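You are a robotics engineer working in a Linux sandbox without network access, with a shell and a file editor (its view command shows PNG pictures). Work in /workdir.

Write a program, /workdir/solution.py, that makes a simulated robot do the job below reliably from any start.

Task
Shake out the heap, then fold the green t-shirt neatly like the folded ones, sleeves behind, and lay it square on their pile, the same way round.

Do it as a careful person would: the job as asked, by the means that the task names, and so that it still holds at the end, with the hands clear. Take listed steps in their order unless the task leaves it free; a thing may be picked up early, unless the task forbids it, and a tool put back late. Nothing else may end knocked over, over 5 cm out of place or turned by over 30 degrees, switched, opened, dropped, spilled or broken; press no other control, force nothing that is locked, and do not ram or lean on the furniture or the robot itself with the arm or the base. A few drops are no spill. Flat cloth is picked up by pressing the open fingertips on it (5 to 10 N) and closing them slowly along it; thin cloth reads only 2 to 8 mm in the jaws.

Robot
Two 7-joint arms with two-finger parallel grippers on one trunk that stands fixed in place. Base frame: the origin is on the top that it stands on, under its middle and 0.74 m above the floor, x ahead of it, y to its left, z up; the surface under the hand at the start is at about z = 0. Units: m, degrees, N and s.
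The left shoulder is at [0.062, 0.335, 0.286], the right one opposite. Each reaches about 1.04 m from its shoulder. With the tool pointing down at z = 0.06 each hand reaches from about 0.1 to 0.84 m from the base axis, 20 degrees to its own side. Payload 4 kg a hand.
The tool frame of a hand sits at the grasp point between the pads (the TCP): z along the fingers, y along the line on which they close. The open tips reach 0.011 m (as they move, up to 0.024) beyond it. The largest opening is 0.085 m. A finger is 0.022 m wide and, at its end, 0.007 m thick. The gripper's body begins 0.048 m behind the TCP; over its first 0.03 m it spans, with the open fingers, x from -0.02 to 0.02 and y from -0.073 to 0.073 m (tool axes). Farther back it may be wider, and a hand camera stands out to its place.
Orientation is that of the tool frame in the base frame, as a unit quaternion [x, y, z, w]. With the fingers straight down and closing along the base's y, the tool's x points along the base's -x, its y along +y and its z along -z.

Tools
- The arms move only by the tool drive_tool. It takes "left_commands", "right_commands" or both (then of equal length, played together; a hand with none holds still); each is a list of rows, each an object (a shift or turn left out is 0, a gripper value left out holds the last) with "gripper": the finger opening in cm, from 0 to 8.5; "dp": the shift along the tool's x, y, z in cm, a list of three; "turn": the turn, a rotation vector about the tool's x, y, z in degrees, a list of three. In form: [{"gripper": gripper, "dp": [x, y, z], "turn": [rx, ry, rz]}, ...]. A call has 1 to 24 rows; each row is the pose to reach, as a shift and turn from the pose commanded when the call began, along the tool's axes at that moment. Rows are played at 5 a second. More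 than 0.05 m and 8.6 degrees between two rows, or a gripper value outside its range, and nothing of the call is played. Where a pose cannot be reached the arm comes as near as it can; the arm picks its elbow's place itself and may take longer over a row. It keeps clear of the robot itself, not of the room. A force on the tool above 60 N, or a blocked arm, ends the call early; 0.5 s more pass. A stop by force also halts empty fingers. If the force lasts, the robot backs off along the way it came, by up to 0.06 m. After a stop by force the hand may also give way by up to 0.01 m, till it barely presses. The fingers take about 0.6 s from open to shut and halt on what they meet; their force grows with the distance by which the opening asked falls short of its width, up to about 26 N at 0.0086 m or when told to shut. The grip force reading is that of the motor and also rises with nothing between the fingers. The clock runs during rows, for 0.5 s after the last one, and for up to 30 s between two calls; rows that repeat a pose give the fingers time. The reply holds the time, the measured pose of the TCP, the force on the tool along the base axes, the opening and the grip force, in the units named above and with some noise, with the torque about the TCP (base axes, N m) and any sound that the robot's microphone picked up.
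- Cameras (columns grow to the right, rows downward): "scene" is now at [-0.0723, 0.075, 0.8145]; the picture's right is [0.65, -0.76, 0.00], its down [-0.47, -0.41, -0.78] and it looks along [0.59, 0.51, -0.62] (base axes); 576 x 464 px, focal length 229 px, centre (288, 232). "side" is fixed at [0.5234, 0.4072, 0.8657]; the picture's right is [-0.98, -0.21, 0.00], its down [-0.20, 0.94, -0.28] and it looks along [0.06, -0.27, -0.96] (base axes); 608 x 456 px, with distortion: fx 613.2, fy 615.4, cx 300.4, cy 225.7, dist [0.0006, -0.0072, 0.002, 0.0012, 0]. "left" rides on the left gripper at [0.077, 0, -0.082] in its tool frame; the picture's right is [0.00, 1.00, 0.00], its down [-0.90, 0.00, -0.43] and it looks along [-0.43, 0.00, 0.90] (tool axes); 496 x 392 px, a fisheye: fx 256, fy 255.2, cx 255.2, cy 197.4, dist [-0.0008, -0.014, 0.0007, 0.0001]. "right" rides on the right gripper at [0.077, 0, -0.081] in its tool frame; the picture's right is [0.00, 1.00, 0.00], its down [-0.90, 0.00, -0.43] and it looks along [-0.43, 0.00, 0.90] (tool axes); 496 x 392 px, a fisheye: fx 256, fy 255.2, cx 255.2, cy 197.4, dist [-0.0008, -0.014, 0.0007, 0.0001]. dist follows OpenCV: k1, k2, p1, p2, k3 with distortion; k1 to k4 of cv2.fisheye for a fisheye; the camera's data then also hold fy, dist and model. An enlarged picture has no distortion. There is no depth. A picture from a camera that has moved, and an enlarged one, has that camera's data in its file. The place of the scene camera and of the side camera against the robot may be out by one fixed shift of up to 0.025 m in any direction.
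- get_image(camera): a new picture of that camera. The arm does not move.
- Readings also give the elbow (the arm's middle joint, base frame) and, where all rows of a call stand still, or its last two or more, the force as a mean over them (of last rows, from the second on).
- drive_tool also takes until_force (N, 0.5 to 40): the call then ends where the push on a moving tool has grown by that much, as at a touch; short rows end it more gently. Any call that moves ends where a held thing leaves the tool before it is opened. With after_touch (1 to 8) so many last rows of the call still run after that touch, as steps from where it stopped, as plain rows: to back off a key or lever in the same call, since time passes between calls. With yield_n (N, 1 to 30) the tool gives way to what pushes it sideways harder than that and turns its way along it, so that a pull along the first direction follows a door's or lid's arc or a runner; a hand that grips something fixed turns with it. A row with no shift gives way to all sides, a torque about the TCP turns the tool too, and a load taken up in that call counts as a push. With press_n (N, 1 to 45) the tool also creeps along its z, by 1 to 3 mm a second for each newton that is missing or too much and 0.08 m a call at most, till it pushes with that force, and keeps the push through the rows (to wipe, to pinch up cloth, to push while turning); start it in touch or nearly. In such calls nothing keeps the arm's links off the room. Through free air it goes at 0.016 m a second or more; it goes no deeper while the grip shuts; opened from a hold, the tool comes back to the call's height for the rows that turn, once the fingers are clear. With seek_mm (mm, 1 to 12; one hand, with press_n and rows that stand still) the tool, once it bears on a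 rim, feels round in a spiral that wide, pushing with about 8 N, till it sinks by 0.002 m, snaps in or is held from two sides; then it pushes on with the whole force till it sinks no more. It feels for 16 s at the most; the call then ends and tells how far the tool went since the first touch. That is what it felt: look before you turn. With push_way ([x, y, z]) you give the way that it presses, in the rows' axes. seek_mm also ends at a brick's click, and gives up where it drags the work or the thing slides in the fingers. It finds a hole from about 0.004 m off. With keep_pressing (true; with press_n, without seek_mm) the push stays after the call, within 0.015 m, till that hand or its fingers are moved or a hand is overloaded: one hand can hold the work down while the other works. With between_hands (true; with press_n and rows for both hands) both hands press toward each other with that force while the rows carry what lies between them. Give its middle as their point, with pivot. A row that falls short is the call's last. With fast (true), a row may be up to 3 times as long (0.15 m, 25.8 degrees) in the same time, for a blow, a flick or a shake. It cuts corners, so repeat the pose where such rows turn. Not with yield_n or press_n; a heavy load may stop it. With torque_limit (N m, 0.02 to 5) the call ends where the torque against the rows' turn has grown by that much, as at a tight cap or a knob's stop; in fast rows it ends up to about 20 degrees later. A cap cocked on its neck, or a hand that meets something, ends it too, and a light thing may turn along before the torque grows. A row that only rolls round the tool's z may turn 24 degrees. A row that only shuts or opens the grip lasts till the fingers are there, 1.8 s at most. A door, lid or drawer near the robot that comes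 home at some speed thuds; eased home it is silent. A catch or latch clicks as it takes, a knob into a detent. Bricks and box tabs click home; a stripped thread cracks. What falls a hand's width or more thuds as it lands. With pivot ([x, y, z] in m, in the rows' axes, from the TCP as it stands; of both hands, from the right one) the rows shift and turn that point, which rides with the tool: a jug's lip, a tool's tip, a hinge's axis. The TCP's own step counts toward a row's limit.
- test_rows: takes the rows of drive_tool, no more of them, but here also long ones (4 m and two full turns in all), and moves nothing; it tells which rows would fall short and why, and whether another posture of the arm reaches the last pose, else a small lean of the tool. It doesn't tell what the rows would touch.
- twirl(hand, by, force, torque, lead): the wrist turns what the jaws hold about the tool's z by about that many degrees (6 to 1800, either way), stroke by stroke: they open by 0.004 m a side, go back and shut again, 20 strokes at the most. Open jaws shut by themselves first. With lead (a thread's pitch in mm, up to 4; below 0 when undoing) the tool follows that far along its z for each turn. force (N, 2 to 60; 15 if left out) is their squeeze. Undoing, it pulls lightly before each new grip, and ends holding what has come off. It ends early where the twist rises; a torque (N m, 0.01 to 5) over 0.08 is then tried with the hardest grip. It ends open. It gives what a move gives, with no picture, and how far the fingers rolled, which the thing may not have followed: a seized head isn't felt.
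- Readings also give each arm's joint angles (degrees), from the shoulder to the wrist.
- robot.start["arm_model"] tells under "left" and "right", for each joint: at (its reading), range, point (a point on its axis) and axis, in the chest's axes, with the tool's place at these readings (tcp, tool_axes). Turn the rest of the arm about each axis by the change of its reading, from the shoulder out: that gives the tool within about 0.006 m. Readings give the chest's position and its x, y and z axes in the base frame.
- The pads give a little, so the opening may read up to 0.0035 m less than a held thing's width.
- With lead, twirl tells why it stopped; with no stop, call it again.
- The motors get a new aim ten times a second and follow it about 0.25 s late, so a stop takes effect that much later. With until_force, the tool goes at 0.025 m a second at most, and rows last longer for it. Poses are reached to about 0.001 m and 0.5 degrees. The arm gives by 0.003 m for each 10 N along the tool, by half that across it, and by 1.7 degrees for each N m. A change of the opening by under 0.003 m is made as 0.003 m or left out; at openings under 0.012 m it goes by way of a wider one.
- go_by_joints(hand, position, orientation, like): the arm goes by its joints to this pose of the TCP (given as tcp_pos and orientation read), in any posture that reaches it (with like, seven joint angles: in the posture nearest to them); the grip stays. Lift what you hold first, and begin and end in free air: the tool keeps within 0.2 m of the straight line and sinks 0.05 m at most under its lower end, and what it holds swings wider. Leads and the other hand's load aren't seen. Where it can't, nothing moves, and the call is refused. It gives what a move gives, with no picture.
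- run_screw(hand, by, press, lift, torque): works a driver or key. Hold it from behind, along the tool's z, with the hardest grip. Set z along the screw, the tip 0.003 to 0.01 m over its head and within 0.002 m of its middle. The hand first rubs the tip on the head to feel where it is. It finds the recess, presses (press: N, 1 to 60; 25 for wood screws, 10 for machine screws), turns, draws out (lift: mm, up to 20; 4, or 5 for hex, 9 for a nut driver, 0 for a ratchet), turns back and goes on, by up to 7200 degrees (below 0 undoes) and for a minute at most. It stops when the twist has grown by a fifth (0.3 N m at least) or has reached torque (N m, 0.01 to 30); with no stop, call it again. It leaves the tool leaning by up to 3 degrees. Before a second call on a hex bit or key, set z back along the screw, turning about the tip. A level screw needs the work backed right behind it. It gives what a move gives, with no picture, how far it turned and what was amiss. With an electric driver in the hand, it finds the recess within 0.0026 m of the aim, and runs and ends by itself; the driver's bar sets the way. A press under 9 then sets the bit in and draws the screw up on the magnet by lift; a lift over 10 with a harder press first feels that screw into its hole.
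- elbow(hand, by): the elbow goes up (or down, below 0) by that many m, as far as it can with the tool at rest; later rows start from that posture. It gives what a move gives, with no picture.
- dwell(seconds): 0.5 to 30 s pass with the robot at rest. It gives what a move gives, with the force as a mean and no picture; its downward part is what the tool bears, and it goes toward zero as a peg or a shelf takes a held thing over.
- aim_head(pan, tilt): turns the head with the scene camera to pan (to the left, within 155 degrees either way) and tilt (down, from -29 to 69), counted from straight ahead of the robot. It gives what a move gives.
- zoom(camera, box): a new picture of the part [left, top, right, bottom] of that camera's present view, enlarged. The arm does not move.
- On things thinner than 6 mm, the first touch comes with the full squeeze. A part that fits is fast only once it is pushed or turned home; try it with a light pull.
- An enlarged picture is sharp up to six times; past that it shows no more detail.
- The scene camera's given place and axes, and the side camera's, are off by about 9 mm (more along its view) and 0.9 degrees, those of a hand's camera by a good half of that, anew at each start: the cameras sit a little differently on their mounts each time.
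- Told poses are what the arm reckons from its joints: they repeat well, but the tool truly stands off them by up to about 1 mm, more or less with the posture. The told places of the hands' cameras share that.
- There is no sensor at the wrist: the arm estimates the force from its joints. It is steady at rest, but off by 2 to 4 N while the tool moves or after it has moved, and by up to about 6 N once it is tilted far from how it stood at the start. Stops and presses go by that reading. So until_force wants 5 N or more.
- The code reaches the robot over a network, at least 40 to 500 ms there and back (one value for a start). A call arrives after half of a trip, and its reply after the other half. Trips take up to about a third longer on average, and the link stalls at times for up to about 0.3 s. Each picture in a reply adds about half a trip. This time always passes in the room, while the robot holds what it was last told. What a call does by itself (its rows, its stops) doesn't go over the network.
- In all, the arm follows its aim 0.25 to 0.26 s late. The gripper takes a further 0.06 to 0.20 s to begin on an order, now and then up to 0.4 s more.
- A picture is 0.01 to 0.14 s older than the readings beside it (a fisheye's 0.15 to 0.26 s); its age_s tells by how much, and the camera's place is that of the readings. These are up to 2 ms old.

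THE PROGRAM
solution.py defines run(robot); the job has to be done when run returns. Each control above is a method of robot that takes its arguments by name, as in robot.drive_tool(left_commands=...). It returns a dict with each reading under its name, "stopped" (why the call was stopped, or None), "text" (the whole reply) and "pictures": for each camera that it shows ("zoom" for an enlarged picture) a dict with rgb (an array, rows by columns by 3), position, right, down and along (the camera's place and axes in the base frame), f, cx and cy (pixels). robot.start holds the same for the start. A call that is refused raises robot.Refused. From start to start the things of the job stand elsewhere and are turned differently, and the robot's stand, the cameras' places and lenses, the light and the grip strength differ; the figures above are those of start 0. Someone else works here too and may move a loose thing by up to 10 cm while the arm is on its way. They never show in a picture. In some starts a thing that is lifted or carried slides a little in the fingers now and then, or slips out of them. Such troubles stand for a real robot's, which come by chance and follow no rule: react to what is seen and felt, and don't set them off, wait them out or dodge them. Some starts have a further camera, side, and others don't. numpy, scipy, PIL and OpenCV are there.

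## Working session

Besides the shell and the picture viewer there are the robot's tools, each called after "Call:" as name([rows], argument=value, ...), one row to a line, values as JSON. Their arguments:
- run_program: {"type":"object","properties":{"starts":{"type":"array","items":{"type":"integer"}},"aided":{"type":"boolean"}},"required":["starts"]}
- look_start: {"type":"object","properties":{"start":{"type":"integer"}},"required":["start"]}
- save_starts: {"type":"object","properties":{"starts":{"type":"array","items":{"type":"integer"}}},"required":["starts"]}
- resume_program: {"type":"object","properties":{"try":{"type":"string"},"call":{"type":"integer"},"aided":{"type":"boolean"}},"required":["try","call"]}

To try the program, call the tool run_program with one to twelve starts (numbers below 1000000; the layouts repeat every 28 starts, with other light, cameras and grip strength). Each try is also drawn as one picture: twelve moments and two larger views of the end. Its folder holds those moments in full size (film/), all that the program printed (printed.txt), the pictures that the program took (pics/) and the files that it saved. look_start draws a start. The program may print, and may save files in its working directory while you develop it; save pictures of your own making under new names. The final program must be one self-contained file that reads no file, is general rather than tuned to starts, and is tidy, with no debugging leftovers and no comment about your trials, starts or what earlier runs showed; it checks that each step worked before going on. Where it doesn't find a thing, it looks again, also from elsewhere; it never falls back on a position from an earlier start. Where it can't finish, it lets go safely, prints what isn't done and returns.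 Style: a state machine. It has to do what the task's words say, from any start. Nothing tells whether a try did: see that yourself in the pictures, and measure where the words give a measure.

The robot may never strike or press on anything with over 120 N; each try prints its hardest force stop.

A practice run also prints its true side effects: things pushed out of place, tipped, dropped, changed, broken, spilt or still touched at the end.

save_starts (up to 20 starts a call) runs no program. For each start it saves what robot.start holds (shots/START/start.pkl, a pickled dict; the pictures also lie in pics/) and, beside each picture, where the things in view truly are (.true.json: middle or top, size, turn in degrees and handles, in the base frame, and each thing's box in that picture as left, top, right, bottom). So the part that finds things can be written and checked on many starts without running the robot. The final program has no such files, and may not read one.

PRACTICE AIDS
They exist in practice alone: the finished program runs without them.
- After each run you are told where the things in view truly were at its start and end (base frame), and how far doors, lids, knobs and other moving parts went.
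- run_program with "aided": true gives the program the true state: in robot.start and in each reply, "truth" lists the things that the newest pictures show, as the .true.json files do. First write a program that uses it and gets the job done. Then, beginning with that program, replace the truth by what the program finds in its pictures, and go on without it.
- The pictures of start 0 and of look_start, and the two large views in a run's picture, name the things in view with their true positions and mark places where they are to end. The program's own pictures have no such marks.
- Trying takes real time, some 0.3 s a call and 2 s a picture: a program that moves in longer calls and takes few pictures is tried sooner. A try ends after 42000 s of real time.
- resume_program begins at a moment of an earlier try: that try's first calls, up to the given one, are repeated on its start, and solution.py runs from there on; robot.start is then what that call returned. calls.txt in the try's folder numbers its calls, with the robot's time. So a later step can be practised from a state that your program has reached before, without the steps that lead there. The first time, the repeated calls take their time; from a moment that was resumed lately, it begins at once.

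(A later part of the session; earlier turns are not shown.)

View /workdir/view/dry.png

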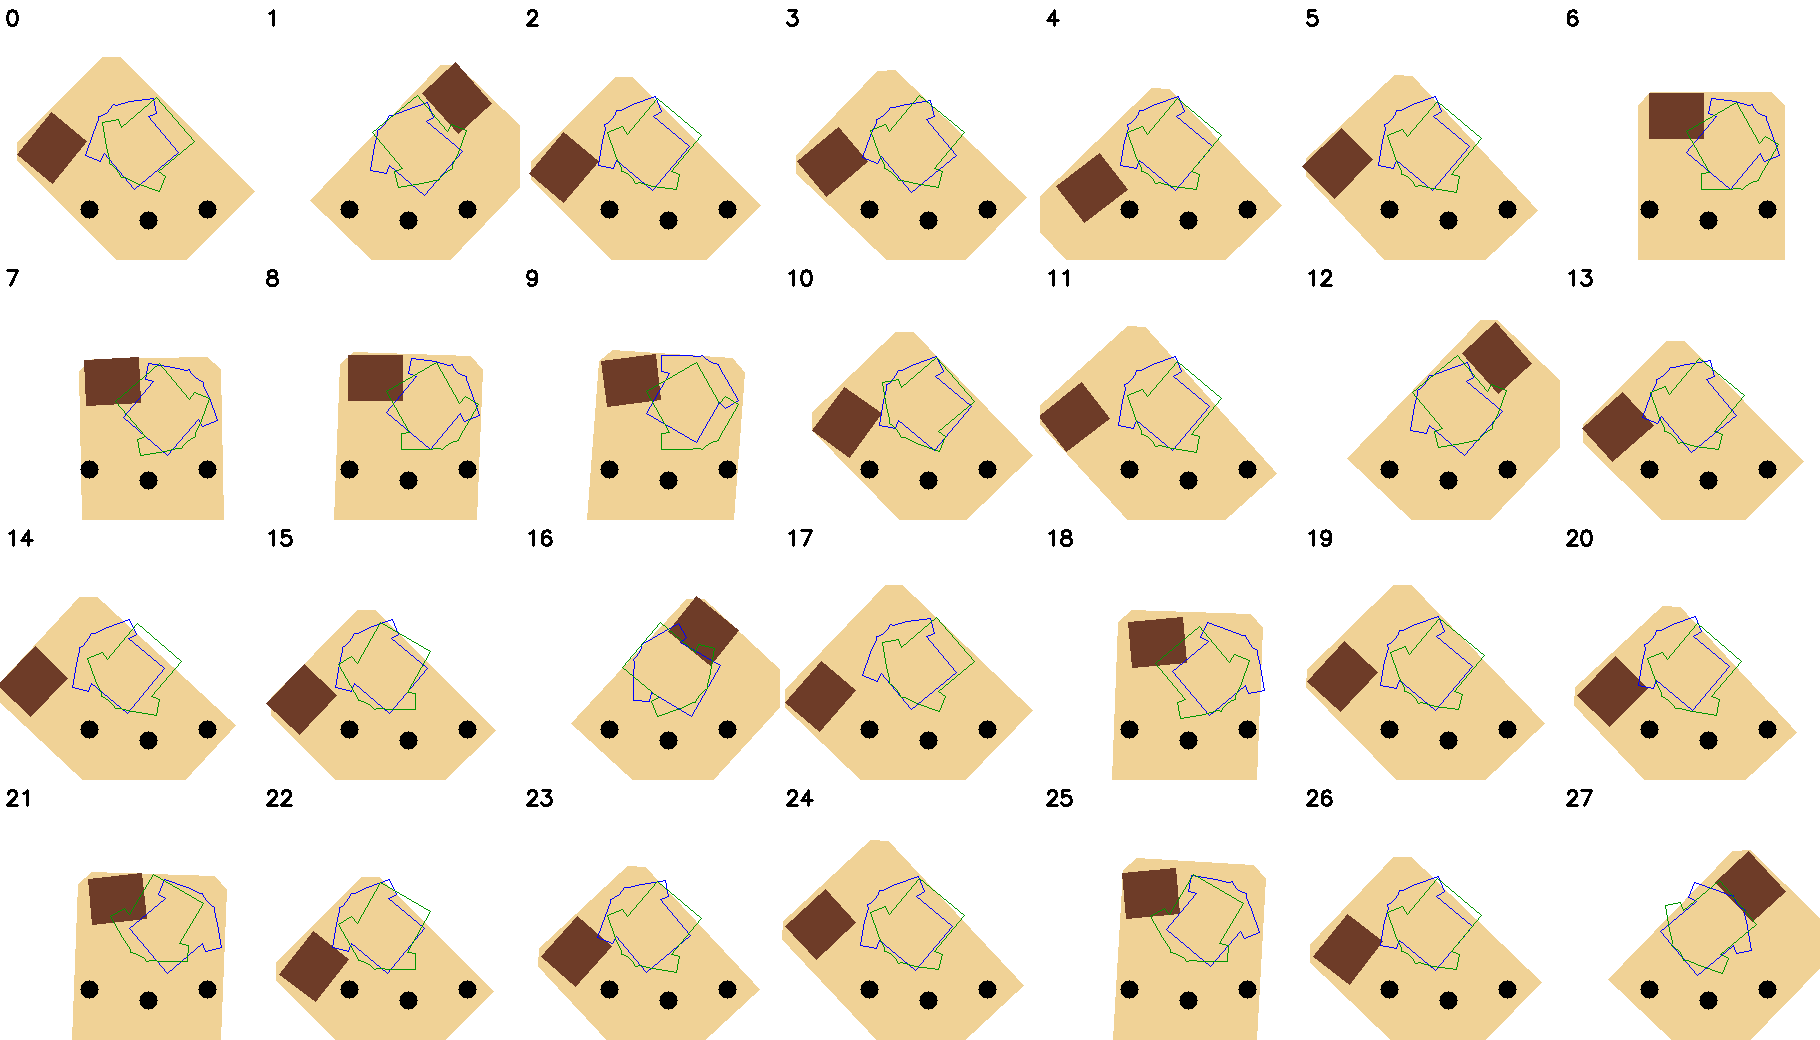

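```bash
cd /workdir; ls dev runs; wc -l dev/*.py; cat dev/mot.py
```

```text
dev:
__pycache__
cloth.py
data.py
dry.py
exp3.py
exp4.py
fake.py
geo.py
job.py
kin.py
layouts.pkl
lib0.py
m.py
mont.py
mot.py
mot_old.py
o1.py
o2.py
o3.py
o4.py
o5.py
o6.py
plan.py
sol_exp3.py
summ.py
t1.py
t2.py
t3.py
vis.py

runs:
003_start6
004_start6
005_start6
005_start7
005_start8
005_start9
006_start0
006_start14
006_start16
006_start2
006_start22
006_start24
006_start25
006_start27
006_start6
006_start7
006_start8
006_start9
007_start6
008_start7
009_start7
   191 dev/cloth.py
    29 dev/data.py
    12 dev/dry.py
   166 dev/exp3.py
   247 dev/exp4.py
    83 dev/fake.py
    30 dev/geo.py
   147 dev/job.py
    24 dev/kin.py
    77 dev/lib0.py
    11 dev/m.py
    11 dev/mont.py
   229 dev/mot.py
   195 dev/mot_old.py
    11 dev/o1.py
    14 dev/o2.py
    37 dev/o3.py
    24 dev/o4.py
    20 dev/o5.py
    10 dev/o6.py
    76 dev/plan.py
     4 dev/sol_exp3.py
     9 dev/summ.py
    24 dev/t1.py
    25 dev/t2.py
    17 dev/t3.py
   202 dev/vis.py
  1925 total
import time, json  #DBG
from cloth import *

HANDS = ('left', 'right')
SIDE = {'left': 1.0, 'right': -1.0}
OTHER = {'left': 'right', 'right': 'left'}
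UPPER_ARM, FOREARM, HAND_LENGTH, TCP_TO_TIP = 0.421, 0.314, 0.333, 0.024
FINGERS_DOWN = Rot.from_quat([1, 0, 0, 0])


class Failed(Exception):
    """A step did not do what it should."""


def shoulder(hand):
    return np.array([0.06, 0.33 * SIDE[hand]])


def bearing(hand, xy):
    return angle_of(np.asarray(xy)[:2] - shoulder(hand))


def norm(v):
    return np.linalg.norm(v, axis=-1)


def pose(xy, z, heading, lean=(0.0, 0.0), grip=np.nan):
    """Place of the fingertips, direction of the tool's x, lean of the fingers from the vertical, opening."""
    return np.array([xy[0], xy[1], z, heading, lean[0], lean[1], grip], float)


def shifted(p, xy=(0.0, 0.0), z=0.0, grip=np.nan):
    return pose(p[:2] + xy, p[2] + z, p[3], p[4:6], grip)


def orientation(p):
    return Rot.from_rotvec([p[5], -p[4], 0], degrees=True) * Rot.from_euler('z', p[3], degrees=True) * FINGERS_DOWN


def tcp_of(p):
    return p[:3] - orientation(p).apply([0, 0, TCP_TO_TIP])


def reach_margin(hand, xy, z, lean):
    """How much room the arm has with its fingertips at this place and lean."""
    lean = np.radians(lean)
    tilt = norm(lean)
    wrist = np.asarray(xy) - HAND_LENGTH * lean * np.sinc(tilt / np.pi)[..., None]
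    r, h = norm(wrist - shoulder(hand)), z + HAND_LENGTH * np.cos(tilt) - 0.286
    d = np.hypot(r, h)
    bend = np.arccos(np.clip((FOREARM ** 2 + d * d - UPPER_ARM ** 2) / (2 * FOREARM * d), -1, 1))
    outward = (lean * (wrist - shoulder(hand))).sum(-1) / (r + 1e-9)
    flex = np.degrees(np.arctan2(h, r) - bend - outward) + 90
    body = np.minimum.reduce([np.minimum(norm(p) - 0.17, norm(p - shoulder(OTHER[hand])) - 0.22) for p in (wrist, xy + 0 * wrist)])
    return np.minimum.reduce([0.727 - d, d - 0.25, r - 0.17, (114 - flex) * 0.004, body])


def radial_leans(hand, xy, most):
    away = np.asarray(xy) - shoulder(hand)
    away = away / (norm(away)[..., None] + 1e-9)
    return np.multiply.outer(np.arange(0, most + 1, 2.0), away)


def can_reach(hand, xy, z, most):
    return reach_margin(hand, xy, z, radial_leans(hand, xy, most)).max(0)


def within_reach(hand, xy, z, heading, lean=(0.0, 0.0), grip=np.nan, most=56):
    """The pose, leaning no more away from the shoulder than the arm's reach asks for."""
    leans = radial_leans(hand, xy, most) + lean
    room = np.minimum(reach_margin(hand, xy, z, leans), 0.012) - 0.0002 * np.arange(len(leans))
    return pose(xy, z, heading, leans[room.argmax()], grip)


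def arms_apart(left, right):
    """The room between the two arms, seen from above; below zero where they would meet or cross."""
    gaps, crosses = [], []
    for hand, own, other in (('left', left, right), ('right', right, left)):
        arm, to = own - shoulder(hand), other - shoulder(hand)
        share = np.clip((arm * to).sum(-1) / (arm * arm).sum(-1), 0, 1)
        gaps.append(norm(to - share[..., None] * arm))
        crosses.append(SIDE[hand] * (arm[..., 0] * to[..., 1] - arm[..., 1] * to[..., 0]) > 0)
    return np.where(crosses[0] & crosses[1], -1, 1) * np.minimum(*gaps) - 0.1


class Rig:
    """The robot's arms and cameras."""

    def __init__(self, robot):
        self.robot, self.last = robot, robot.start
        self.heading = {h: 0.0 for h in HANDS}
        self.fix, self.mount = {}, {}
        for h in HANDS:
            view, tool = View(robot.start['pictures'][h]), self.turn_of(h).as_matrix()
            self.mount[h] = (tool.T @ (view.at - self.tcp(h)), tool.T @ view.axes, view.pic)
        self.n = 0; self.things = {}; self.note(robot.start)  #DBG

    def note(self, reply):  #DBG
        t = reply.get('truth'); t = t.get('things') if isinstance(t, dict) else t  #DBG
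        for x in t or []: self.things[x['name']] = x  #DBG

    def log(self, *a):  #DBG
        with open('debug.txt', 'a') as f, np.printoptions(precision=3, suppress=True, linewidth=200, legacy='1.25'): print(*[round(float(x), 3) if isinstance(x, (float, np.floating)) else x for x in a], file=f)  #DBG

    def call(self, name, **args):
        t = time.time()  #DBG
        try:
            reply = getattr(self.robot, name)(**args)
        except self.robot.Refused as refusal:
            raise Failed(f'{name} was refused: {refusal}') from None
        if 'left_tcp_pos' in reply:
            self.last = reply
        self.n += 1; self.note(reply)  #DBG
        with open('log.jsonl', 'a') as f: f.write(json.dumps({'n': self.n, 'name': name, 'kw': args, 'real': time.time() - t, 'rep': {k: v for k, v in reply.items() if k != 'pictures'}}, default=str) + '\n')  #DBG
        self.log('  #%d %s real %.0f clock %s %s' % (self.n, name, time.time() - t, reply.get('clock'), reply.get('stopped') or ''), {k: v for k, v in args.items() if 'commands' not in k and name == 'drive_tool'} or '', reply['text'] if name == 'test_rows' else '')  #DBG
        if name == 'drive_tool': [self.log('       ', h[0], len(args[h + '_commands']), reply[h + '_tcp_pos'], 'F', reply[h + '_force'], 'w', reply[h + '_grip_width'], reply[h + '_finger_force'], [int(a) for a in reply[h + '_joint angles']]) for h in HANDS if h + '_commands' in args]  #DBG
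        return reply

    def tcp(self, hand):
        return np.array(self.last[hand + '_tcp_pos'], float)

    def turn_of(self, hand):
        return Rot.from_quat(self.last[hand + '_orientation'])

    def opening(self, hand):
        return self.last[hand + '_grip_width']

    def pose(self, hand):
        turn = self.turn_of(hand)
        z = turn.apply([0, 0, 1])
        lean = math.degrees(math.acos(np.clip(-z[2], -1, 1))) * unit(angle_of(z))
        x = (Rot.from_rotvec([-lean[1], lean[0], 0], degrees=True) * turn).apply([1, 0, 0])
        self.heading[hand] += wrap(angle_of(x) - self.heading[hand])
        tip = self.tcp(hand) + TCP_TO_TIP * z
        return pose(tip, tip[2], self.heading[hand], lean)

    def settle_posture(self, hand, goal):
        """Go to a pose by the joints, elbow up and the last joint well inside its range."""
        side, az = SIDE[hand], bearing(hand, goal)
        like = [-az * side, 25, 0, 85, 0, 70, wrap(az - goal[3]) * side]
        self.call('go_by_joints', hand=hand, position=tcp_of(goal).tolist(),
                  orientation=orientation(goal).as_quat().tolist(), like=[float(a) for a in like])
        self.heading[hand] = goal[3]

    def commands(self, rows):
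        """The arguments that take each hand through its poses."""
        args = {}
        for hand, poses in rows.items():
            back, origin = self.turn_of(hand).inv(), self.tcp(hand)
            args[hand + '_commands'] = [
                {'dp': (back.apply(tcp_of(p) - origin) * 100).tolist(),
                 'turn': (back * orientation(p)).as_rotvec(degrees=True).tolist(),
                 **({} if np.isnan(p[6]) else {'gripper': float(p[6] * 100)})} for p in poses]
        return args

    def play(self, rows, **options):
        """Play equally long lists of poses, one for each row; returns why it stopped, if it did."""
        count = len(next(iter(rows.values())))
        size = math.ceil(count / math.ceil(count / 24))
        for first in range(0, count, size):
            part = {h: poses[first:first + size] for h, poses in rows.items()}
            stopped = self.call('drive_tool', **self.commands(part), **options)['stopped']
            for hand, poses in part.items():
                self.heading[hand] = min(poses, key=lambda p: (orientation(p).inv() * self.turn_of(hand)).magnitude()
                                         + norm(tcp_of(p) - self.tcp(hand)))[3]
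                if norm(self.tcp(hand) - tcp_of(poses[-1])) > 0.015 and 'press_n' not in options:
                    stopped = stopped or f'the {hand} arm fell short'
            if stopped:
                return stopped
        return None

    def rows(self, goals, speed, rest=0):
        """Rows that take the hands through their goals together, at this speed in m/s."""
        goals = {h: np.atleast_2d(g) for h, g in goals.items()}
        now = {h: self.pose(h) for h in goals}
        rows = {h: [] for h in goals}
        step, turn = speed / 5, 22.0 if speed > 0.23 else 7.6
        for k in range(max(len(g) for g in goals.values())):
            aim = {h: g[min(k, len(g) - 1)] for h, g in goals.items()}
            count = max(max(norm(aim[h][:3] - now[h][:3]) / step, norm(aim[h][3:6] - now[h][3:6]) / turn, 0.5) for h in goals)
            for share in np.linspace(0, 1, math.ceil(count) + 1)[1:]:
                for h in goals:
                    rows[h].append(np.append(now[h][:6] + share * (aim[h][:6] - now[h][:6]), aim[h][6]))
            now = aim
        return {h: r + r[-1:] * rest for h, r in rows.items()}

    def move(self, goals, speed=0.22, rest=0):
        stopped = self.play(self.rows(goals, speed, rest), **({'fast': True} if speed > 0.23 else {}))
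        if stopped:
            raise Failed(stopped)

    def travel(self, goals, clearance):
        """Take empty hands to their goals, rising to this height first."""
        paths = {}
        for hand, goal in goals.items():
            p = self.pose(hand)
            up = p if p[2] >= clearance else within_reach(hand, p[:2], clearance, p[3])
            between = [up + share * (goal - up) for share in (0.33, 0.67)]
            paths[hand] = [up, *[within_reach(hand, b[:2], b[2], b[3], b[4:6]) for b in between], goal]
        self.move(paths, 0.5, rest=1)

    def picture(self, camera):
        return View(self.call('get_image', camera=camera)['pictures'][camera], self.fix.get(camera))

    def close_up(self, hand, centre, half):
        """An enlarged picture of a round patch of the table."""
        offset, axes, pic = self.mount[hand]
        tool = self.turn_of(hand).as_matrix()
        right, down, along = (tool @ axes).T
        view = View({**pic, 'position': self.tcp(hand) + tool @ offset, 'right': right, 'down': down, 'along': along})
        rim = np.asarray(centre)[:2] + half * unit(np.arange(0, 360, 30))
        uv = view.pixels(np.column_stack([rim, np.full(len(rim), 0.02)]))
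        size = view.rgb.shape[1::-1]
        box = np.clip([uv.min(0), uv.max(0)], 0, size).ravel().round().astype(int).tolist()
        return View(self.call('zoom', camera=hand, box=box)['pictures']['zoom'], self.fix.get(hand))

    def view_pose(self, hand, target, height, rolls=(0, 50, -50, 100, -100), aside=(0.0, 0.0)):
        """A pose from which the hand's camera looks as steeply as it can on the target, clear of the fingers."""
        az, options = bearing(hand, target), []
        eye_in_tool = self.mount[hand][0] - [0, 0, TCP_TO_TIP]
        for slant in np.arange(-30, 46, 3):
            eye = target[:2] + aside - height * math.tan(math.radians(slant)) * unit(az)
            ray = math.degrees(math.atan2(norm(target[:2] - eye), height)) * unit(angle_of(target[:2] - eye))
            for roll in rolls:
                p = pose((0, 0), 0, az + roll, ray + 7 * unit(az + roll), 0.085)
                p[:3] = np.append(eye, height) - orientation(p).apply(eye_in_tool)
                room = min(reach_margin(hand, p[:2], p[2], p[4:6]), 0.015)
                options.append((abs(slant) + 0.05 * abs(roll) - 3000 * room, p))
        return min(options, key=lambda o: o[0])[1]
```

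```bash
cd /workdir; cat dev/plan.py; cat dev/job.py
```

```text
from mot import *

SPOTS = Grid((0.08, -0.6), (0.8, 0.6), 0.015).xy.reshape(-1, 2)
HOLD_FOLD = 0.072


def facing(left, right):
    """The direction in which two hands face together."""
    return wrap(angle_of(left - right) - 90)


def patch(*rows):
    """Points across a shape that is given as (y, half width) rows."""
    return np.array([(x, y) for y, half in rows for x in np.linspace(-half, half, 7)])


HUNG_BY_SLEEVES = patch((0, 0.18), (0.07, 0.16), (0.14, 0.16), (0.21, 0.165), (0.29, 0.17))
LYING_OPEN = patch((0, 0.17), (0.08, 0.17), (0.16, 0.17), (0.25, 0.2), (0.33, 0.23), (0.39, 0.14), (0.44, 0.06))


class Bench:
    """The free part of the table and what the hands reach of it."""

    def __init__(self, table, pile):
        self.table, self.pile = table, pile
        free = ROOM.fill(table)
        free[ROOM.fill(rectangle(pile.origin, TRAY_SIZE, pile.up)) > 0] = 0
        for foot, radius in (((0, 0), 0.085), (shoulder('left'), 0.065), (shoulder('right'), 0.065)):
            free[norm(ROOM.xy - foot) < radius] = 0
        self.free = ROOM.depth(free)
        levels = {'pinch': (0.0, 0), 'low': (0.02, 20), 'middle': (0.22, 36), 'high': (0.45, 50)}
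        self.reach = {name: {h: can_reach(h, ROOM.xy, z, most) for h in HANDS} for name, (z, most) in levels.items()}

    def room(self, xy):
        return ROOM.read(self.free, xy)

    def both(self, level, left, right):
        reach = self.reach[level]
        return np.minimum.reduce([ROOM.read(reach['left'], left), ROOM.read(reach['right'], right), arms_apart(left, right)])

    def along(self, stations, swap=False):
        """The least room of two hands over stations (level, left, right)."""
        return np.minimum.reduce([self.both(level, *((b, a) if swap else (a, b))) for level, a, b in stations])

    def either(self, stations):
        return np.maximum(self.along(stations), self.along(stations, swap=True))

    def best_spot(self, score):
        """The frame with the highest score; score gets a function from local points to places on the table."""
        best = (-np.inf, None, None)
        for up in range(-180, 180, 10):
            def at(x, y):
                return SPOTS + turned((x, y), up - 90)
            for sign in (-1, 1):
                value = score(at, sign) - 0.00005 * abs(facing(unit(up - 90 * sign), 0))
                if value.max() > best[0]:
                    best = (value.max(), Frame(SPOTS[value.argmax()], up), sign)
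        return best

    def lay_room(self, at, sign, span, hang, shape):
        """The room for a lay that ends at y = 0 with the left hand at x = sign * span / 2."""
        x = sign * span / 2
        reach = self.along([(level, at(x, y), at(-x, y)) for level, y in (('low', 0), ('middle', hang / 2), ('high', hang + 0.06))])
        return reach, np.minimum.reduce([self.room(at(*p)) for p in shape])

    def fold_room(self, at):
        """The room of the hands in all the folds of a shirt that lies open with its hem at y = 0."""
        sides = [self.either([('pinch', at(s * 0.15, 0.02), at(s * 0.23, 0.32)), ('low', at(s * 0.05, 0.02), at(-s * 0.03, 0.32))])
                 for s in (-1, 1)]
        x = HOLD_FOLD
        hem = self.either([('pinch', at(x, 0), at(-x, 0)), ('pinch', at(x, 0.2), at(-x, 0.2)), ('low', at(x, 0.39), at(-x, 0.39))])
        return np.minimum.reduce([*sides, hem])


def rating(reach, room):
    return 2 * np.minimum(reach, 0.02) + np.minimum(room, 0.03) + 0.05 * (reach + room)
from plan import *

HOVER = 0.13


def parked(hand):
    return pose((0.34, 0.46 * SIDE[hand]), 0.34, 0, grip=0.085)


class Bite:
    """A pinch across an edge: one finger lands `deep` inside it, the other beside it."""

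    def __init__(self, edge, inward, deep, thick=0.0, beside=0.01):
        self.inward, self.deep, self.thick, self.opening = inward, deep, thick, deep + beside
        self.grip = edge + deep * unit(inward)
        self.at = self.grip - self.opening / 2 * unit(inward)


class Hands:
    """Pinching, carrying and letting go of cloth."""

    def __init__(self, rig):
        self.rig = rig

    def headings(self, bites, stations):
        """Wrist headings for the bites that last through the stations (places, turn), and each hand's lean from the other."""
        options = {}
        for hand, bite in bites.items():
            found = []
            for heading in wrap(bite.inward + 90) + np.arange(-360, 361, 180):
                twist = max(abs(heading + turn - bearing(hand, at[hand])) for at, turn in [({hand: bite.at}, 0), *stations])
                gap = bites[OTHER[hand]].at - bite.at if len(bites) > 1 else np.ones(2)
                found.append((twist + 1000 * (twist > 160), heading, norm(gap) < 0.25 and gap @ unit(heading) > 0))
            options[hand] = found
        choices = [dict(zip(options, c)) for c in itertools.product(*options.values())]
        best = min(choices, key=lambda c: sum(0.5 * o[0] for o in c.values()) + 90 * sum(o[2] for o in c.values()) ** 3)
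        self.rig.log('headings', best)  #DBG
        return {h: o[1] for h, o in best.items()}, 14.0 * any(o[2] for o in best.values())

    def pinch(self, bites, headings, apart=0.0, floor=0.0):
        rig, low = self.rig, {}
        for hand, bite in bites.items():
            lean = math.degrees(bite.thick / bite.opening) * unit(bite.inward)
            if apart:
                lean = lean + apart * unit(angle_of(bites[OTHER[hand]].at - bite.at))
            low[hand] = pose(bite.at, floor + 0.006 + bite.thick + 0.0002 * apart, headings[hand], lean, bite.opening)
        hover = {h: within_reach(h, p[:2], floor + HOVER, p[3], p[4:6], p[6]) for h, p in low.items()}
        rig.travel(hover, HOVER)
        rig.move({h: [shifted(p, z=0.025), p] for h, p in low.items()}, 0.2)
        now = {h: rig.pose(h) for h in bites}
        stopped = rig.play({h: [p] * 3 + [shifted(p, grip=0.0)] for h, p in now.items()}, press_n=7)
        if stopped:
            raise Failed(stopped)
        self.check_hold(bites)

    def check_hold(self, hands):
        for hand in hands:
            if self.rig.opening(hand) < 0.001:
                raise Failed(f'the {hand} hand holds no cloth')

    def let_go(self, ways, sweep):
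        """Open, brush the edge on in the way it travelled, and rise."""
        now = {h: self.rig.pose(h) for h in ways}
        opened = {h: self.rig.opening(h) + 0.022 for h in ways}
        self.rig.move({h: [shifted(p, grip=opened[h]), shifted(p), shifted(p, sweep * unit(ways[h])),
                           shifted(p, (sweep + 0.008) * unit(ways[h]), 0.04)] for h, p in now.items()}, 0.1)


class Carry:
    """Two hands that hold one edge and move as one."""

    def __init__(self, hands, bites, end, sign, span, hang, floor=0.0, lift_from=0.0):
        self.hands, self.rig, self.end, self.span, self.hang, self.floor = hands, hands.rig, end, span, hang, floor
        left, right = bites['left'].at, bites['right'].at
        self.aim = facing(end.world((sign, 0)), end.origin)
        self.now = np.array([*(left + right) / 2, lift_from, facing(left, right), norm(left - right)])
        stations = [(self.places(self.state(y, 0)), self.aim - self.now[3]) for y in (0, hang + 0.06)]
        headings, self.apart = hands.headings(bites, stations)
        self.offset = {h: headings[h] - self.now[3] for h in HANDS}
        hands.pinch(bites, headings, self.apart, lift_from)
        self.body = unit(bites['left'].inward) + unit(bites['right'].inward)

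    def state(self, y, z):
        return np.array([*self.end.world((0, y)), self.floor + z, self.aim, self.span])

    def places(self, state):
        return {h: state[:2] + SIDE[h] * state[4] / 2 * unit(state[3] + 90) for h in HANDS}

    def poses(self, states, step=0.04):
        path = {h: [] for h in HANDS}
        for state in states:
            change = state - self.now
            count = max(1, math.ceil(max((norm(change[:3]) + abs(change[4]) / 2) / step, abs(change[3]) / 6)))
            for s in np.linspace(self.now, state, count + 1)[1:]:
                for h, xy in self.places(s).items():
                    path[h].append(within_reach(h, xy, s[2], self.offset[h] + s[3], self.apart * unit(s[3] - 90 * SIDE[h])))
            self.now = state
        return path

    def lift(self, span=None):
        top = self.state(self.hang + 0.06, self.hang + 0.04)
        top[4] = span or self.span
        clear = self.now + [0, 0, 0.04, 0, 0]
        free = self.now + [*(0.15 * self.hang * self.body), 0, 0, 0]
        free = free + 0.3 * (top - free)
        free[2] = top[2] - 0.03
        self.rig.move(self.poses([clear, free, top], 0.036), rest=1)
        self.hands.check_hold(HANDS)

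    def stretch(self, most):
        """Draw the hands apart till the cloth is taut."""
        wide = np.append(self.now[:4], most)
        self.rig.play(self.rig.rows({h: p[-1] for h, p in self.poses([wide], 1.0).items()}, 0.05), until_force=5)
        self.hands.check_hold(HANDS)
        self.span = self.now[4] = norm(self.rig.pose('left')[:2] - self.rig.pose('right')[:2]) - 0.015

    def shake(self):
        top = self.now.copy()
        self.rig.move(self.poses([top - [0, 0, 0.07, 0, 0], top] * 3, 0.1), 0.7, rest=1)
        self.hands.check_hold(HANDS)

    def lay(self, height, sweep):
        states = [self.state(self.hang + 0.04, self.hang + 0.005), self.state(0.04, height + 0.008), self.state(0, height)]
        self.rig.move(self.poses(states, 0.036), rest=1)
        self.hands.check_hold(HANDS)
        self.hands.let_go({h: self.end.up + 180 for h in HANDS}, sweep)


def fold(hands, bites, line, across, heights, sweep, tilt=0.0):
    """Turn the held edge over the line through the point `line`, in the direction `across`."""
    rig, way = hands.rig, unit(across)
    radius = {h: (line - b.grip) @ way for h, b in bites.items()}
    ends = {h: b.grip + (2 * radius[h] - 0.01 - b.opening / 4) * way for h, b in bites.items()}
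    headings, apart = hands.headings(bites, [(ends, 0)])
    hands.pinch(bites, headings, apart)
    count = math.ceil(max(6, 3 * max(radius.values()) / 0.034))
    path = {h: [] for h in bites}
    for h, b in bites.items():
        lean = apart * unit(angle_of(bites[OTHER[h]].at - b.at))
        most = max([t for t in np.arange(0, tilt + 1, 5) if reach_margin(h, ends[h], heights[h], lean - t * way) > 0.01], default=0)
        for share in np.linspace(0, 1, count + 1)[1:]:
            along, rise = (1 - math.cos(math.pi * share)) / 2, math.sin(math.pi * share)
            z = 0.004 + along * (heights[h] - 0.004) + 0.8 * radius[h] * rise
            path[h].append(within_reach(h, b.at + along * (ends[h] - b.at), z, headings[h], lean - most * share * way))
    rig.move(path, rest=1)
    hands.check_hold(bites)
    hands.let_go({h: across for h in bites}, sweep)
```

```bash
cd /workdir; cat dev/exp4.py
```

```text
import sys; sys.path.insert(0, '/workdir/dev')
import pickle, traceback
from job import *

STARTS = [6, 0, 7, 24, 8, 2, 9, 14, 1, 19, 27, 11]
def which(robot):
    for i in range(28):
        s = pickle.load(open(f'/workdir/shots/{i}/start.pkl', 'rb'))
        if i in STARTS and np.allclose(s['left_tcp_pos'], robot.start['left_tcp_pos'], atol=0.002) and np.allclose(s['right_tcp_pos'], robot.start['right_tcp_pos'], atol=0.002): return i

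FLAT = mirrored([(0.161, 0), (0.161, 0.26), (0.205, 0.243), (0.247, 0.322), (0.132, 0.39), (0.064, 0.424), (0.052, 0.438), (0.03, 0.43), (0, 0.427)][::-1])

class Job:
    def __init__(s, robot):
        s.robot = robot; s.rig = Rig(robot); s.hands = Hands(s.rig); s.log = s.rig.log
        s.i = robot.i if hasattr(robot, 'expect') else which(robot); k = s.k = STARTS.index(s.i)
        s.deep = (0.022, 0.029)[(k // 2) % 2]
        s.sweep, s.tilt = ((0.0, 0), (0.03, 0), (0.0, 35))[k % 3]
        s.calibrated = False; s.shaken = False
        s.log('START', s.i, 'deep', s.deep, 'sweep', s.sweep, 'tilt', s.tilt)

    def expect(s, poly, hem=None):
        if hasattr(s.robot, 'expect'): s.robot.expect(poly, hem)

    def look(s, tag, half=0.3, height=0.52, z=0.004, **k):
        rig = s.rig
        for attempt in range(2):
            rig.travel({s.eye: rig.view_pose(s.eye, s.where, height, **k), OTHER[s.eye]: parked(OTHER[s.eye])}, 0.16)
            o = Outline.of_shirt(rig.close_up(s.eye, s.where, half), s.where, z)
            s.log('LOOK', tag, 'call', rig.n, 'area', o.area, o.whole, {k: v for k, v in rig.things['green t-shirt'].items() if k not in ('name', 'box', 'corners')})
            s.where = o.centre
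            if o.whole: break
            half = 0.34
        return o

    def survey(s):
        rig = s.rig
        for h in sorted(HANDS, key=lambda h: -SIDE[h] * rig.tcp(h)[1]):
            rig.settle_posture(h, pose((0.42, 0.30 * SIDE[h]), 0.40, 0, (20, 0)))
        L = pickle.load(open('/workdir/dev/layouts.pkl', 'rb'))[s.i]
        seed = L['tray'][1]; s.where = L['green']; s.table = L['table']
        s.eye = 'left' if seed[1] > 0 else 'right'
        s.see_pile(seed)
        return s.inspect

    def see_pile(s, seed):
        rig = s.rig
        rig.travel({s.eye: rig.view_pose(s.eye, seed, 0.48), OTHER[s.eye]: parked(OTHER[s.eye])}, 0.16)
        fit, s.pile = find_pile(rig.close_up(s.eye, seed, 0.22), seed)
        y = rig.things['folded yellow t-shirt']
        s.log('PILE call', rig.n, fit, s.pile.origin, s.pile.up, 'err', s.pile.origin - y['centre'][:2], wrap(s.pile.up - y['yaw'] - 90))
        s.bench = Bench(s.table, s.pile)

    def inspect(s):
        o = s.look('inspect'); s.outline = o; sh = s.shirt = Shirt(o)
        s.log('hem', sh.hem_fit, 'neck', sh.neck_fit, 'len', sh.length, 'skew', wrap(sh.axis.up - sh.hem.up), 'truth corners', sh.hem.local(np.array(s.rig.things['green t-shirt']['own_corners'][:2])).ravel())
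        if sh.hem_fit < 0.72 or not s.shaken: return s.shake_out
        if not s.calibrated: return s.calibrate
        g = s.rig.things['green t-shirt']; C = np.array(g['own_corners'])[:, :2]; a, b = C[1] - C[0], np.array(g['centre'][:2]) - C[0]
        s.face_up = a[0] * b[1] - a[1] * b[0] > 0
        if sh.length > 0.375 and sh.neck_fit > 0.7:
            s.log('mark', collar_mark(o.view, sh.neck, 0.003), 'face_up', s.face_up, 'sleeves', sh.sleeve(-1), sh.sleeve(1))
            if not s.face_up: return s.fold_sides
        return s.spread

    def calibrate(s):
        rig = s.rig; pics = [s.outline.view.pic]; az = bearing(s.eye, s.where)
        for roll in (-110, 110):
            rig.travel({s.eye: rig.view_pose(s.eye, s.where, 0.5, rolls=(roll,), aside=0.06 * unit(az + roll))}, 0.16)
            pics.append(rig.close_up(s.eye, s.where, 0.3).pic)
        rig.fix[s.eye] = camera_fix(pics, 0.004); s.calibrated = True
        s.log('FIX', rig.fix[s.eye] * 1000)
        s.see_pile(s.pile.origin)
        return s.inspect

    def shake_out(s):
        bench = s.bench
        bites = [Bite(p, d + 180, 0.04, beside=0.012) for p, d in s.outline.tips()[0]]
        room = lambda l, r: min(bench.both('pinch', l.at, r.at), 0.002 * (100 - abs(facing(l.at, r.at))))
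        left, right = max((bites, bites[::-1]), key=lambda b: room(*b))
        s.log('tips', left.at, right.at, room(left, right))
        if room(left, right) < 0.006: return lambda: s.pull(bites)
        def score(at, sign):
            reach, free = bench.lay_room(at, sign, 0.38, 0.28, HUNG_BY_SLEEVES)
            again = bench.either([('pinch', at(0.15, 0.29), at(-0.15, 0.29))])
            return rating(np.minimum(reach, again - 0.01), free - 0.02)
        value, end, sign = bench.best_spot(score); s.log('PLAN', value, end.origin, end.up, sign)
        c = Carry(s.hands, {'left': left, 'right': right}, end, sign, 0.38, 0.29)
        s.where = end.world((0, 0.14))
        c.lift(0.3); c.stretch(0.48); s.log('SPAN', c.span); c.shake(); c.lay(0.01, 0.0); s.shaken = True
        s.expect(end.world(mirrored([(0, 0.29), (0.161, 0.29), (0.155, 0.05), (0.21, 0.03), (0.2, -0.01), (0, 0)])), end.world([(0.16, 0.29), (-0.16, 0.29)]))
        return s.inspect

    def pull(s, bites):
        bench, rig = s.bench, s.rig; best = None
        for b, rest in (bites, bites[::-1]):
            gap = norm(SPOTS - rest.at)
            other = SPOTS + (rest.at - SPOTS) * np.minimum(1, 0.34 / (gap + 1e-6))[:, None]
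            for h in HANDS:
                reach = np.minimum(bench.either([('pinch', SPOTS, other)]) - 0.03, ROOM.read(bench.reach['low'][h], SPOTS))
                value = rating(np.minimum(reach, ROOM.read(bench.reach['pinch'][h], b.at)), np.minimum(bench.room(SPOTS) - 0.04, bench.room((SPOTS + other) / 2) - 0.06))
                value = value - 0.08 * norm(SPOTS - b.at) - 0.5 * np.maximum(0.27 - gap, 0)
                if best is None or value.max() > best[0]: best = (value.max(), h, b, SPOTS[value.argmax()], other[value.argmax()])
        _, h, b, to, other = best; turn = wrap(angle_of(other - to) - b.inward); s.log('PULL', best[0], h, b.at, to, turn)
        rig.travel({OTHER[h]: parked(OTHER[h])}, 0.16) if OTHER[h] == s.eye else None
        headings, _ = s.hands.headings({h: b}, [({h: to}, turn)])
        s.hands.pinch({h: b}, headings); p = rig.pose(h)
        rig.move({h: [shifted(p, z=0.03), within_reach(h, to, 0.03, headings[h] + turn), within_reach(h, to, 0.01, headings[h] + turn)]}, 0.2)
        s.hands.let_go({h: angle_of(to - other)}, 0.0); s.where = (to + other) / 2
        f = Frame(to, angle_of(other - to)); d = norm(other - to); s.expect(f.world(mirrored([(0, -0.02), (0.08, d / 2), (0, d + 0.02)])))
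        return s.inspect

    def spread(s):
        bench, sh, o = s.bench, s.shirt, s.outline; hem = sh.hem; bites = {}
        for side in (-1, 1):
            x = o.edge(hem, 0, side, 0.015, 0.04) - side * 0.014
            bites[side] = Bite(hem.world((x, o.edge(hem, 1, -1, x - 0.006, x + 0.006))), hem.up, s.deep)
        span = norm(bites[1].at - bites[-1].at) + 0.004; plans = []
        for mine in (-1, 1):
            start = min(bench.both('pinch', bites[mine].at, bites[-mine].at), 0.002 * (110 - abs(facing(bites[mine].at, bites[-mine].at))))
            def score(at, sign):
                if sign != (-mine if s.face_up else mine): return np.full(len(SPOTS), -9.0)
                reach, free = bench.lay_room(at, sign, span, 0.41, LYING_OPEN)
                return rating(np.minimum(np.minimum(reach, start), bench.fold_room(at) - 0.01), free)
            plans.append((*bench.best_spot(score), mine))
        value, end, sign, mine = max(plans, key=lambda p: p[0]); s.log('PLAN', value, end.origin, end.up, sign, 'reversed' if sign != mine else 'same', 'span', span)
        c = Carry(s.hands, {'left': bites[mine], 'right': bites[-mine]}, end, sign, span, 0.41)
        s.where = end.world((0, 0.21)); c.lift(); c.shake(); c.lay(0.008, s.sweep)
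        s.expect(end.world(FLAT), end.world([(-0.16, 0), (0.16, 0)]))
        return s.inspect

    def assign(s, a, b, *more):
        room = lambda l, r: s.bench.both('pinch', l.at, r.at) - 0.0001 * abs(facing(l.at, r.at))
        l, r = max(((a, b), (b, a)), key=lambda p: room(*p)); s.log('assign room', room(l, r))
        return {'left': l, 'right': r}

    def fold_sides(s):
        sh = s.shirt; axis = sh.axis; o = s.outline; L = sh.length; half = PILE_SIZE[0] / 2
        first = 1 if np.array([1, 0]) @ unit(axis.up - 90) > 0 else -1
        for side in (first, -first):
            x = o.edge(axis, 0, side, 0.015, 0.04); y = o.edge(axis, 1, -1, x - side * 0.02 - 0.008, x - side * 0.02 + 0.008) + 0.014
            across = axis.up + 90 * side; tip = sh.sleeve(side)
            bites = s.assign(Bite(axis.world((x, y)), across, s.deep), Bite(axis.world(tip - [0, 0.004]), across, 0.034))
            heights = {h: 0.009 if b.deep < 0.03 else 0.014 for h, b in bites.items()}
            s.log('FOLD side', side, 'hem', x, y, 'tip', tip)
            fold(s.hands, bites, axis.world((side * half, 0)), across, heights, s.sweep, s.tilt)
            s.expect(axis.world(np.clip(FLAT, [-half if side < 0 or side != first else -1, -1], [half if side > 0 or side != first else 1, 1])))
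            o = sh.outline = s.look('side fold')
            line = np.vstack([NECK_LINE + [0, L], HEM_LINE[(np.abs(HEM_LINE[:, 0]) < 0.06) | ((HEM_LINE[:, 0] * side < 0) & (side == first))]])
            was = axis; axis = sh.axis = o.settle(axis, line, 0.004)
            s.log('shift', was.local(axis.origin), wrap(axis.up - was.up), 'edges', np.array([[o.edge(axis, 0, g, y - 0.01, y + 0.01) for y in np.arange(0.02, L - 0.04, 0.05)] for g in (-1, 1)]))
        s.outline = o; s.axis = axis; s.length = L
        return s.fold_hem

    def centred(s, o, axis, low, high):
        ys = np.linspace(low, high, 7); e = np.array([[o.edge(axis, 0, g, y - 0.01, y + 0.01) for y in ys] for g in (-1, 1)])
        k, b = np.polyfit(ys, e.mean(0), 1); s.log('centred widths', e[1] - e[0], k, b)
        return axis.moved(b, 0, -math.degrees(k))

    def fold_hem(s):
        o = s.outline; axis = s.centred(o, s.axis, 0.04, s.length - 0.06); top = s.length; found = []
        for side in (-1, 1):
            x = o.edge(axis, 0, side, 0.015, 0.04) - side * 0.016
            found.append(Bite(axis.world((x, o.edge(axis, 1, -1, x - 0.006, x + 0.006))), axis.up, s.deep + 0.004, thick=0.003))
        bites = s.assign(*found); y = top - PILE_SIZE[1] + 0.006
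        fold(s.hands, bites, axis.world((0, y)), axis.up, {h: 0.02 for h in HANDS}, s.sweep, s.tilt)
        s.expect(axis.world(np.clip(FLAT, [-0.093, y], [0.093, 1])))
        s.where = axis.world((0, top - 0.113)); s.axis = Frame(s.where, axis.up)
        s.see_pile(s.pile.origin); s.see_pack('hem fold')
        return s.stack

    def see_pack(s, tag, z=0.012):
        o = s.outline = s.look(tag, 0.22, 0.48, z)
        f = s.centred(o, Frame(o.centre, s.axis.up), -0.07, 0.06); y = o.edge(f, 1, -1, -0.05, 0.05)
        s.axis = f.moved(0, y); s.log('PACK', tag, s.axis.origin, s.axis.up, 'top', np.array([o.edge(s.axis, 1, 1, x - 0.004, x + 0.004) for x in (-0.08, -0.052, 0, 0.052, 0.08)]), 'in pile', s.pile.local(s.axis.origin), wrap(s.axis.up - s.pile.up))

    def fold_bites(s):
        o, axis = s.outline, s.axis; found = {}
        for side in (-1, 1):
            x = o.edge(axis, 0, side, 0.015, 0.04) - side * 0.02
            found[side] = Bite(axis.world((x, o.edge(axis, 1, -1, x - 0.006, x + 0.006))), axis.up, s.deep + 0.008, thick=0.005, beside=0.012)
        return found

    def carry_two(s, end, floor, tag):
        found = s.fold_bites(); span = norm(found[1].at - found[-1].at); x = span / 2
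        def room(mine):
            return min(s.bench.both('pinch', found[mine].at, found[-mine].at), s.bench.both('middle', end.world((-mine * x, 0)), end.world((mine * x, 0))), s.bench.both('middle', end.world((-mine * x, 0.28)), end.world((mine * x, 0.28))))
        mine = max((-1, 1), key=room); s.log('CARRY', tag, mine, room(mine))
        if room(mine) < 0 and floor: s.log('wrong parity'); return False
        c = Carry(s.hands, {'left': found[mine], 'right': found[-mine]}, end, -mine, span, 0.22, floor)
        c.lift(); s.rig.picture('scene'); c.lay(0.012, 0.0); s.done(end, floor, tag); return True

    def done(s, end, floor, tag):
        s.expect(end.moved(0, 0.1).world(PILE_LINE))
        s.where = end.world((0, 0.1)); s.axis = end; s.see_pack(tag, floor + 0.012)
        s.log('aimed', end.origin, end.up, 'got', end.local(s.axis.origin), wrap(s.axis.up - end.up))

    def carry_one(s, end, floor, tag, flip, hang=0.22, lift_from=0.0):
        rig, h, axis = s.rig, s.eye, s.axis
        b = Bite(axis.origin, axis.up, s.deep + 0.016, thick=0.005, beside=0.012)
        turn = wrap(end.up + 180 * flip - axis.up); top = end.world((0, hang + 0.06))
        headings, _ = s.hands.headings({h: b}, [({h: top}, turn), ({h: end.origin}, turn)]); hd = headings[h]
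        s.hands.pinch({h: b}, headings, floor=lift_from); p = rig.pose(h)
        if hang:
            rig.move({h: [shifted(p, z=0.04), within_reach(h, axis.world((0, 0.06)), floor + hang + 0.02, hd), within_reach(h, top, floor + hang + 0.04, hd + turn)]}, 0.18, rest=1)
            rig.picture('scene')
            rig.move({h: [within_reach(h, end.world((0, y)), floor + z, hd + turn) for y, z in ((hang + 0.04, hang + 0.005), (0.04, 0.02), (0, 0.012))]}, 0.18, rest=1)
        else:
            rig.move({h: [shifted(p, z=0.006), within_reach(h, end.origin, floor + 0.012, hd + turn)]}, 0.1, rest=1)
        s.hands.let_go({h: end.up + 180}, 0.0); s.done(end, floor, tag)

    def stack(s):
        end = s.pile.moved(0, -0.103)
        if s.i in (6, 7, 8, 9, 1, 27):
            if s.carry_two(end, PILE_TOP, 'two hands on pile'):
                s.carry_one(s.axis.moved(0, -0.04, 0), PILE_TOP, 'slide on pile', 0, hang=0, lift_from=PILE_TOP)
                return None
        if s.i in (0, 2, 19):
            s.carry_one(end, PILE_TOP, 'one hand flip on pile', 1)
        else:
            s.carry_two(s.axis.moved(0, 0.12, 180), 0.0, 'table flip')
            s.carry_one(s.axis.moved(0, -0.1, 0), 0.0, 'slide on table', 0, hang=0)
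            s.carry_one(end, PILE_TOP, 'one hand on pile', 0)
        return s.tray

    def tray(s):
        rig, h = s.rig, s.eye; t = rig.things['laundry tray']; f = Frame(t['centre'], s.pile.up + wrap(t['yaw'] + 90 - s.pile.up))
        b = Bite(f.world((0, 0.15)), f.up + 180, 0.018, beside=0.01); way = unit(f.up + s.k % 4 * -10)
        hd = s.hands.headings({h: b}, [({h: b.at + 0.2 * way}, 0)])[0][h]
        p = pose(b.at, 0.005, hd, 12 * unit(b.inward), b.opening)
        rig.travel({h: shifted(p, z=0.13, grip=b.opening)}, 0.13)
        rig.move({h: [shifted(p, z=0.02), p, shifted(p, grip=0.0), shifted(p)]}, 0.15); s.log('TRAY', t)
        rig.move({h: shifted(p, 0.2 * way)}, 0.1); rig.picture('scene'); s.log('TRAY', rig.things['laundry tray'], rig.things['folded yellow t-shirt'])
        rig.move({h: [shifted(p), shifted(p), shifted(p, grip=0.028), shifted(p), shifted(p, z=0.1)]}, 0.1)
        s.look('after tray', 0.22, 0.48, 0.06); s.log('TRAY', rig.things['laundry tray'], rig.things['folded yellow t-shirt'])

def run(robot):
    job = Job(robot); state = job.survey; fails = 0; steps = 0
    while state and steps < 16 and job.rig.last['clock'] < 270:
        steps += 1; job.log('STATE', state.__name__, job.rig.last['clock'])
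        try: state = state()
        except Failed as e:
            job.log('FAILED', state.__name__, e); print('FAILED', state.__name__, e); fails += 1
            if fails > 2 or state.__name__ in ('stack', 'tray'): break
            if 'holds no' in str(e) or 'left the' in str(e): job.deep += 0.006
            job.rig.move({h: shifted(job.rig.pose(h), grip=0.05) for h in HANDS}); state = job.inspect
    print('end', job.rig.last['clock'])
```

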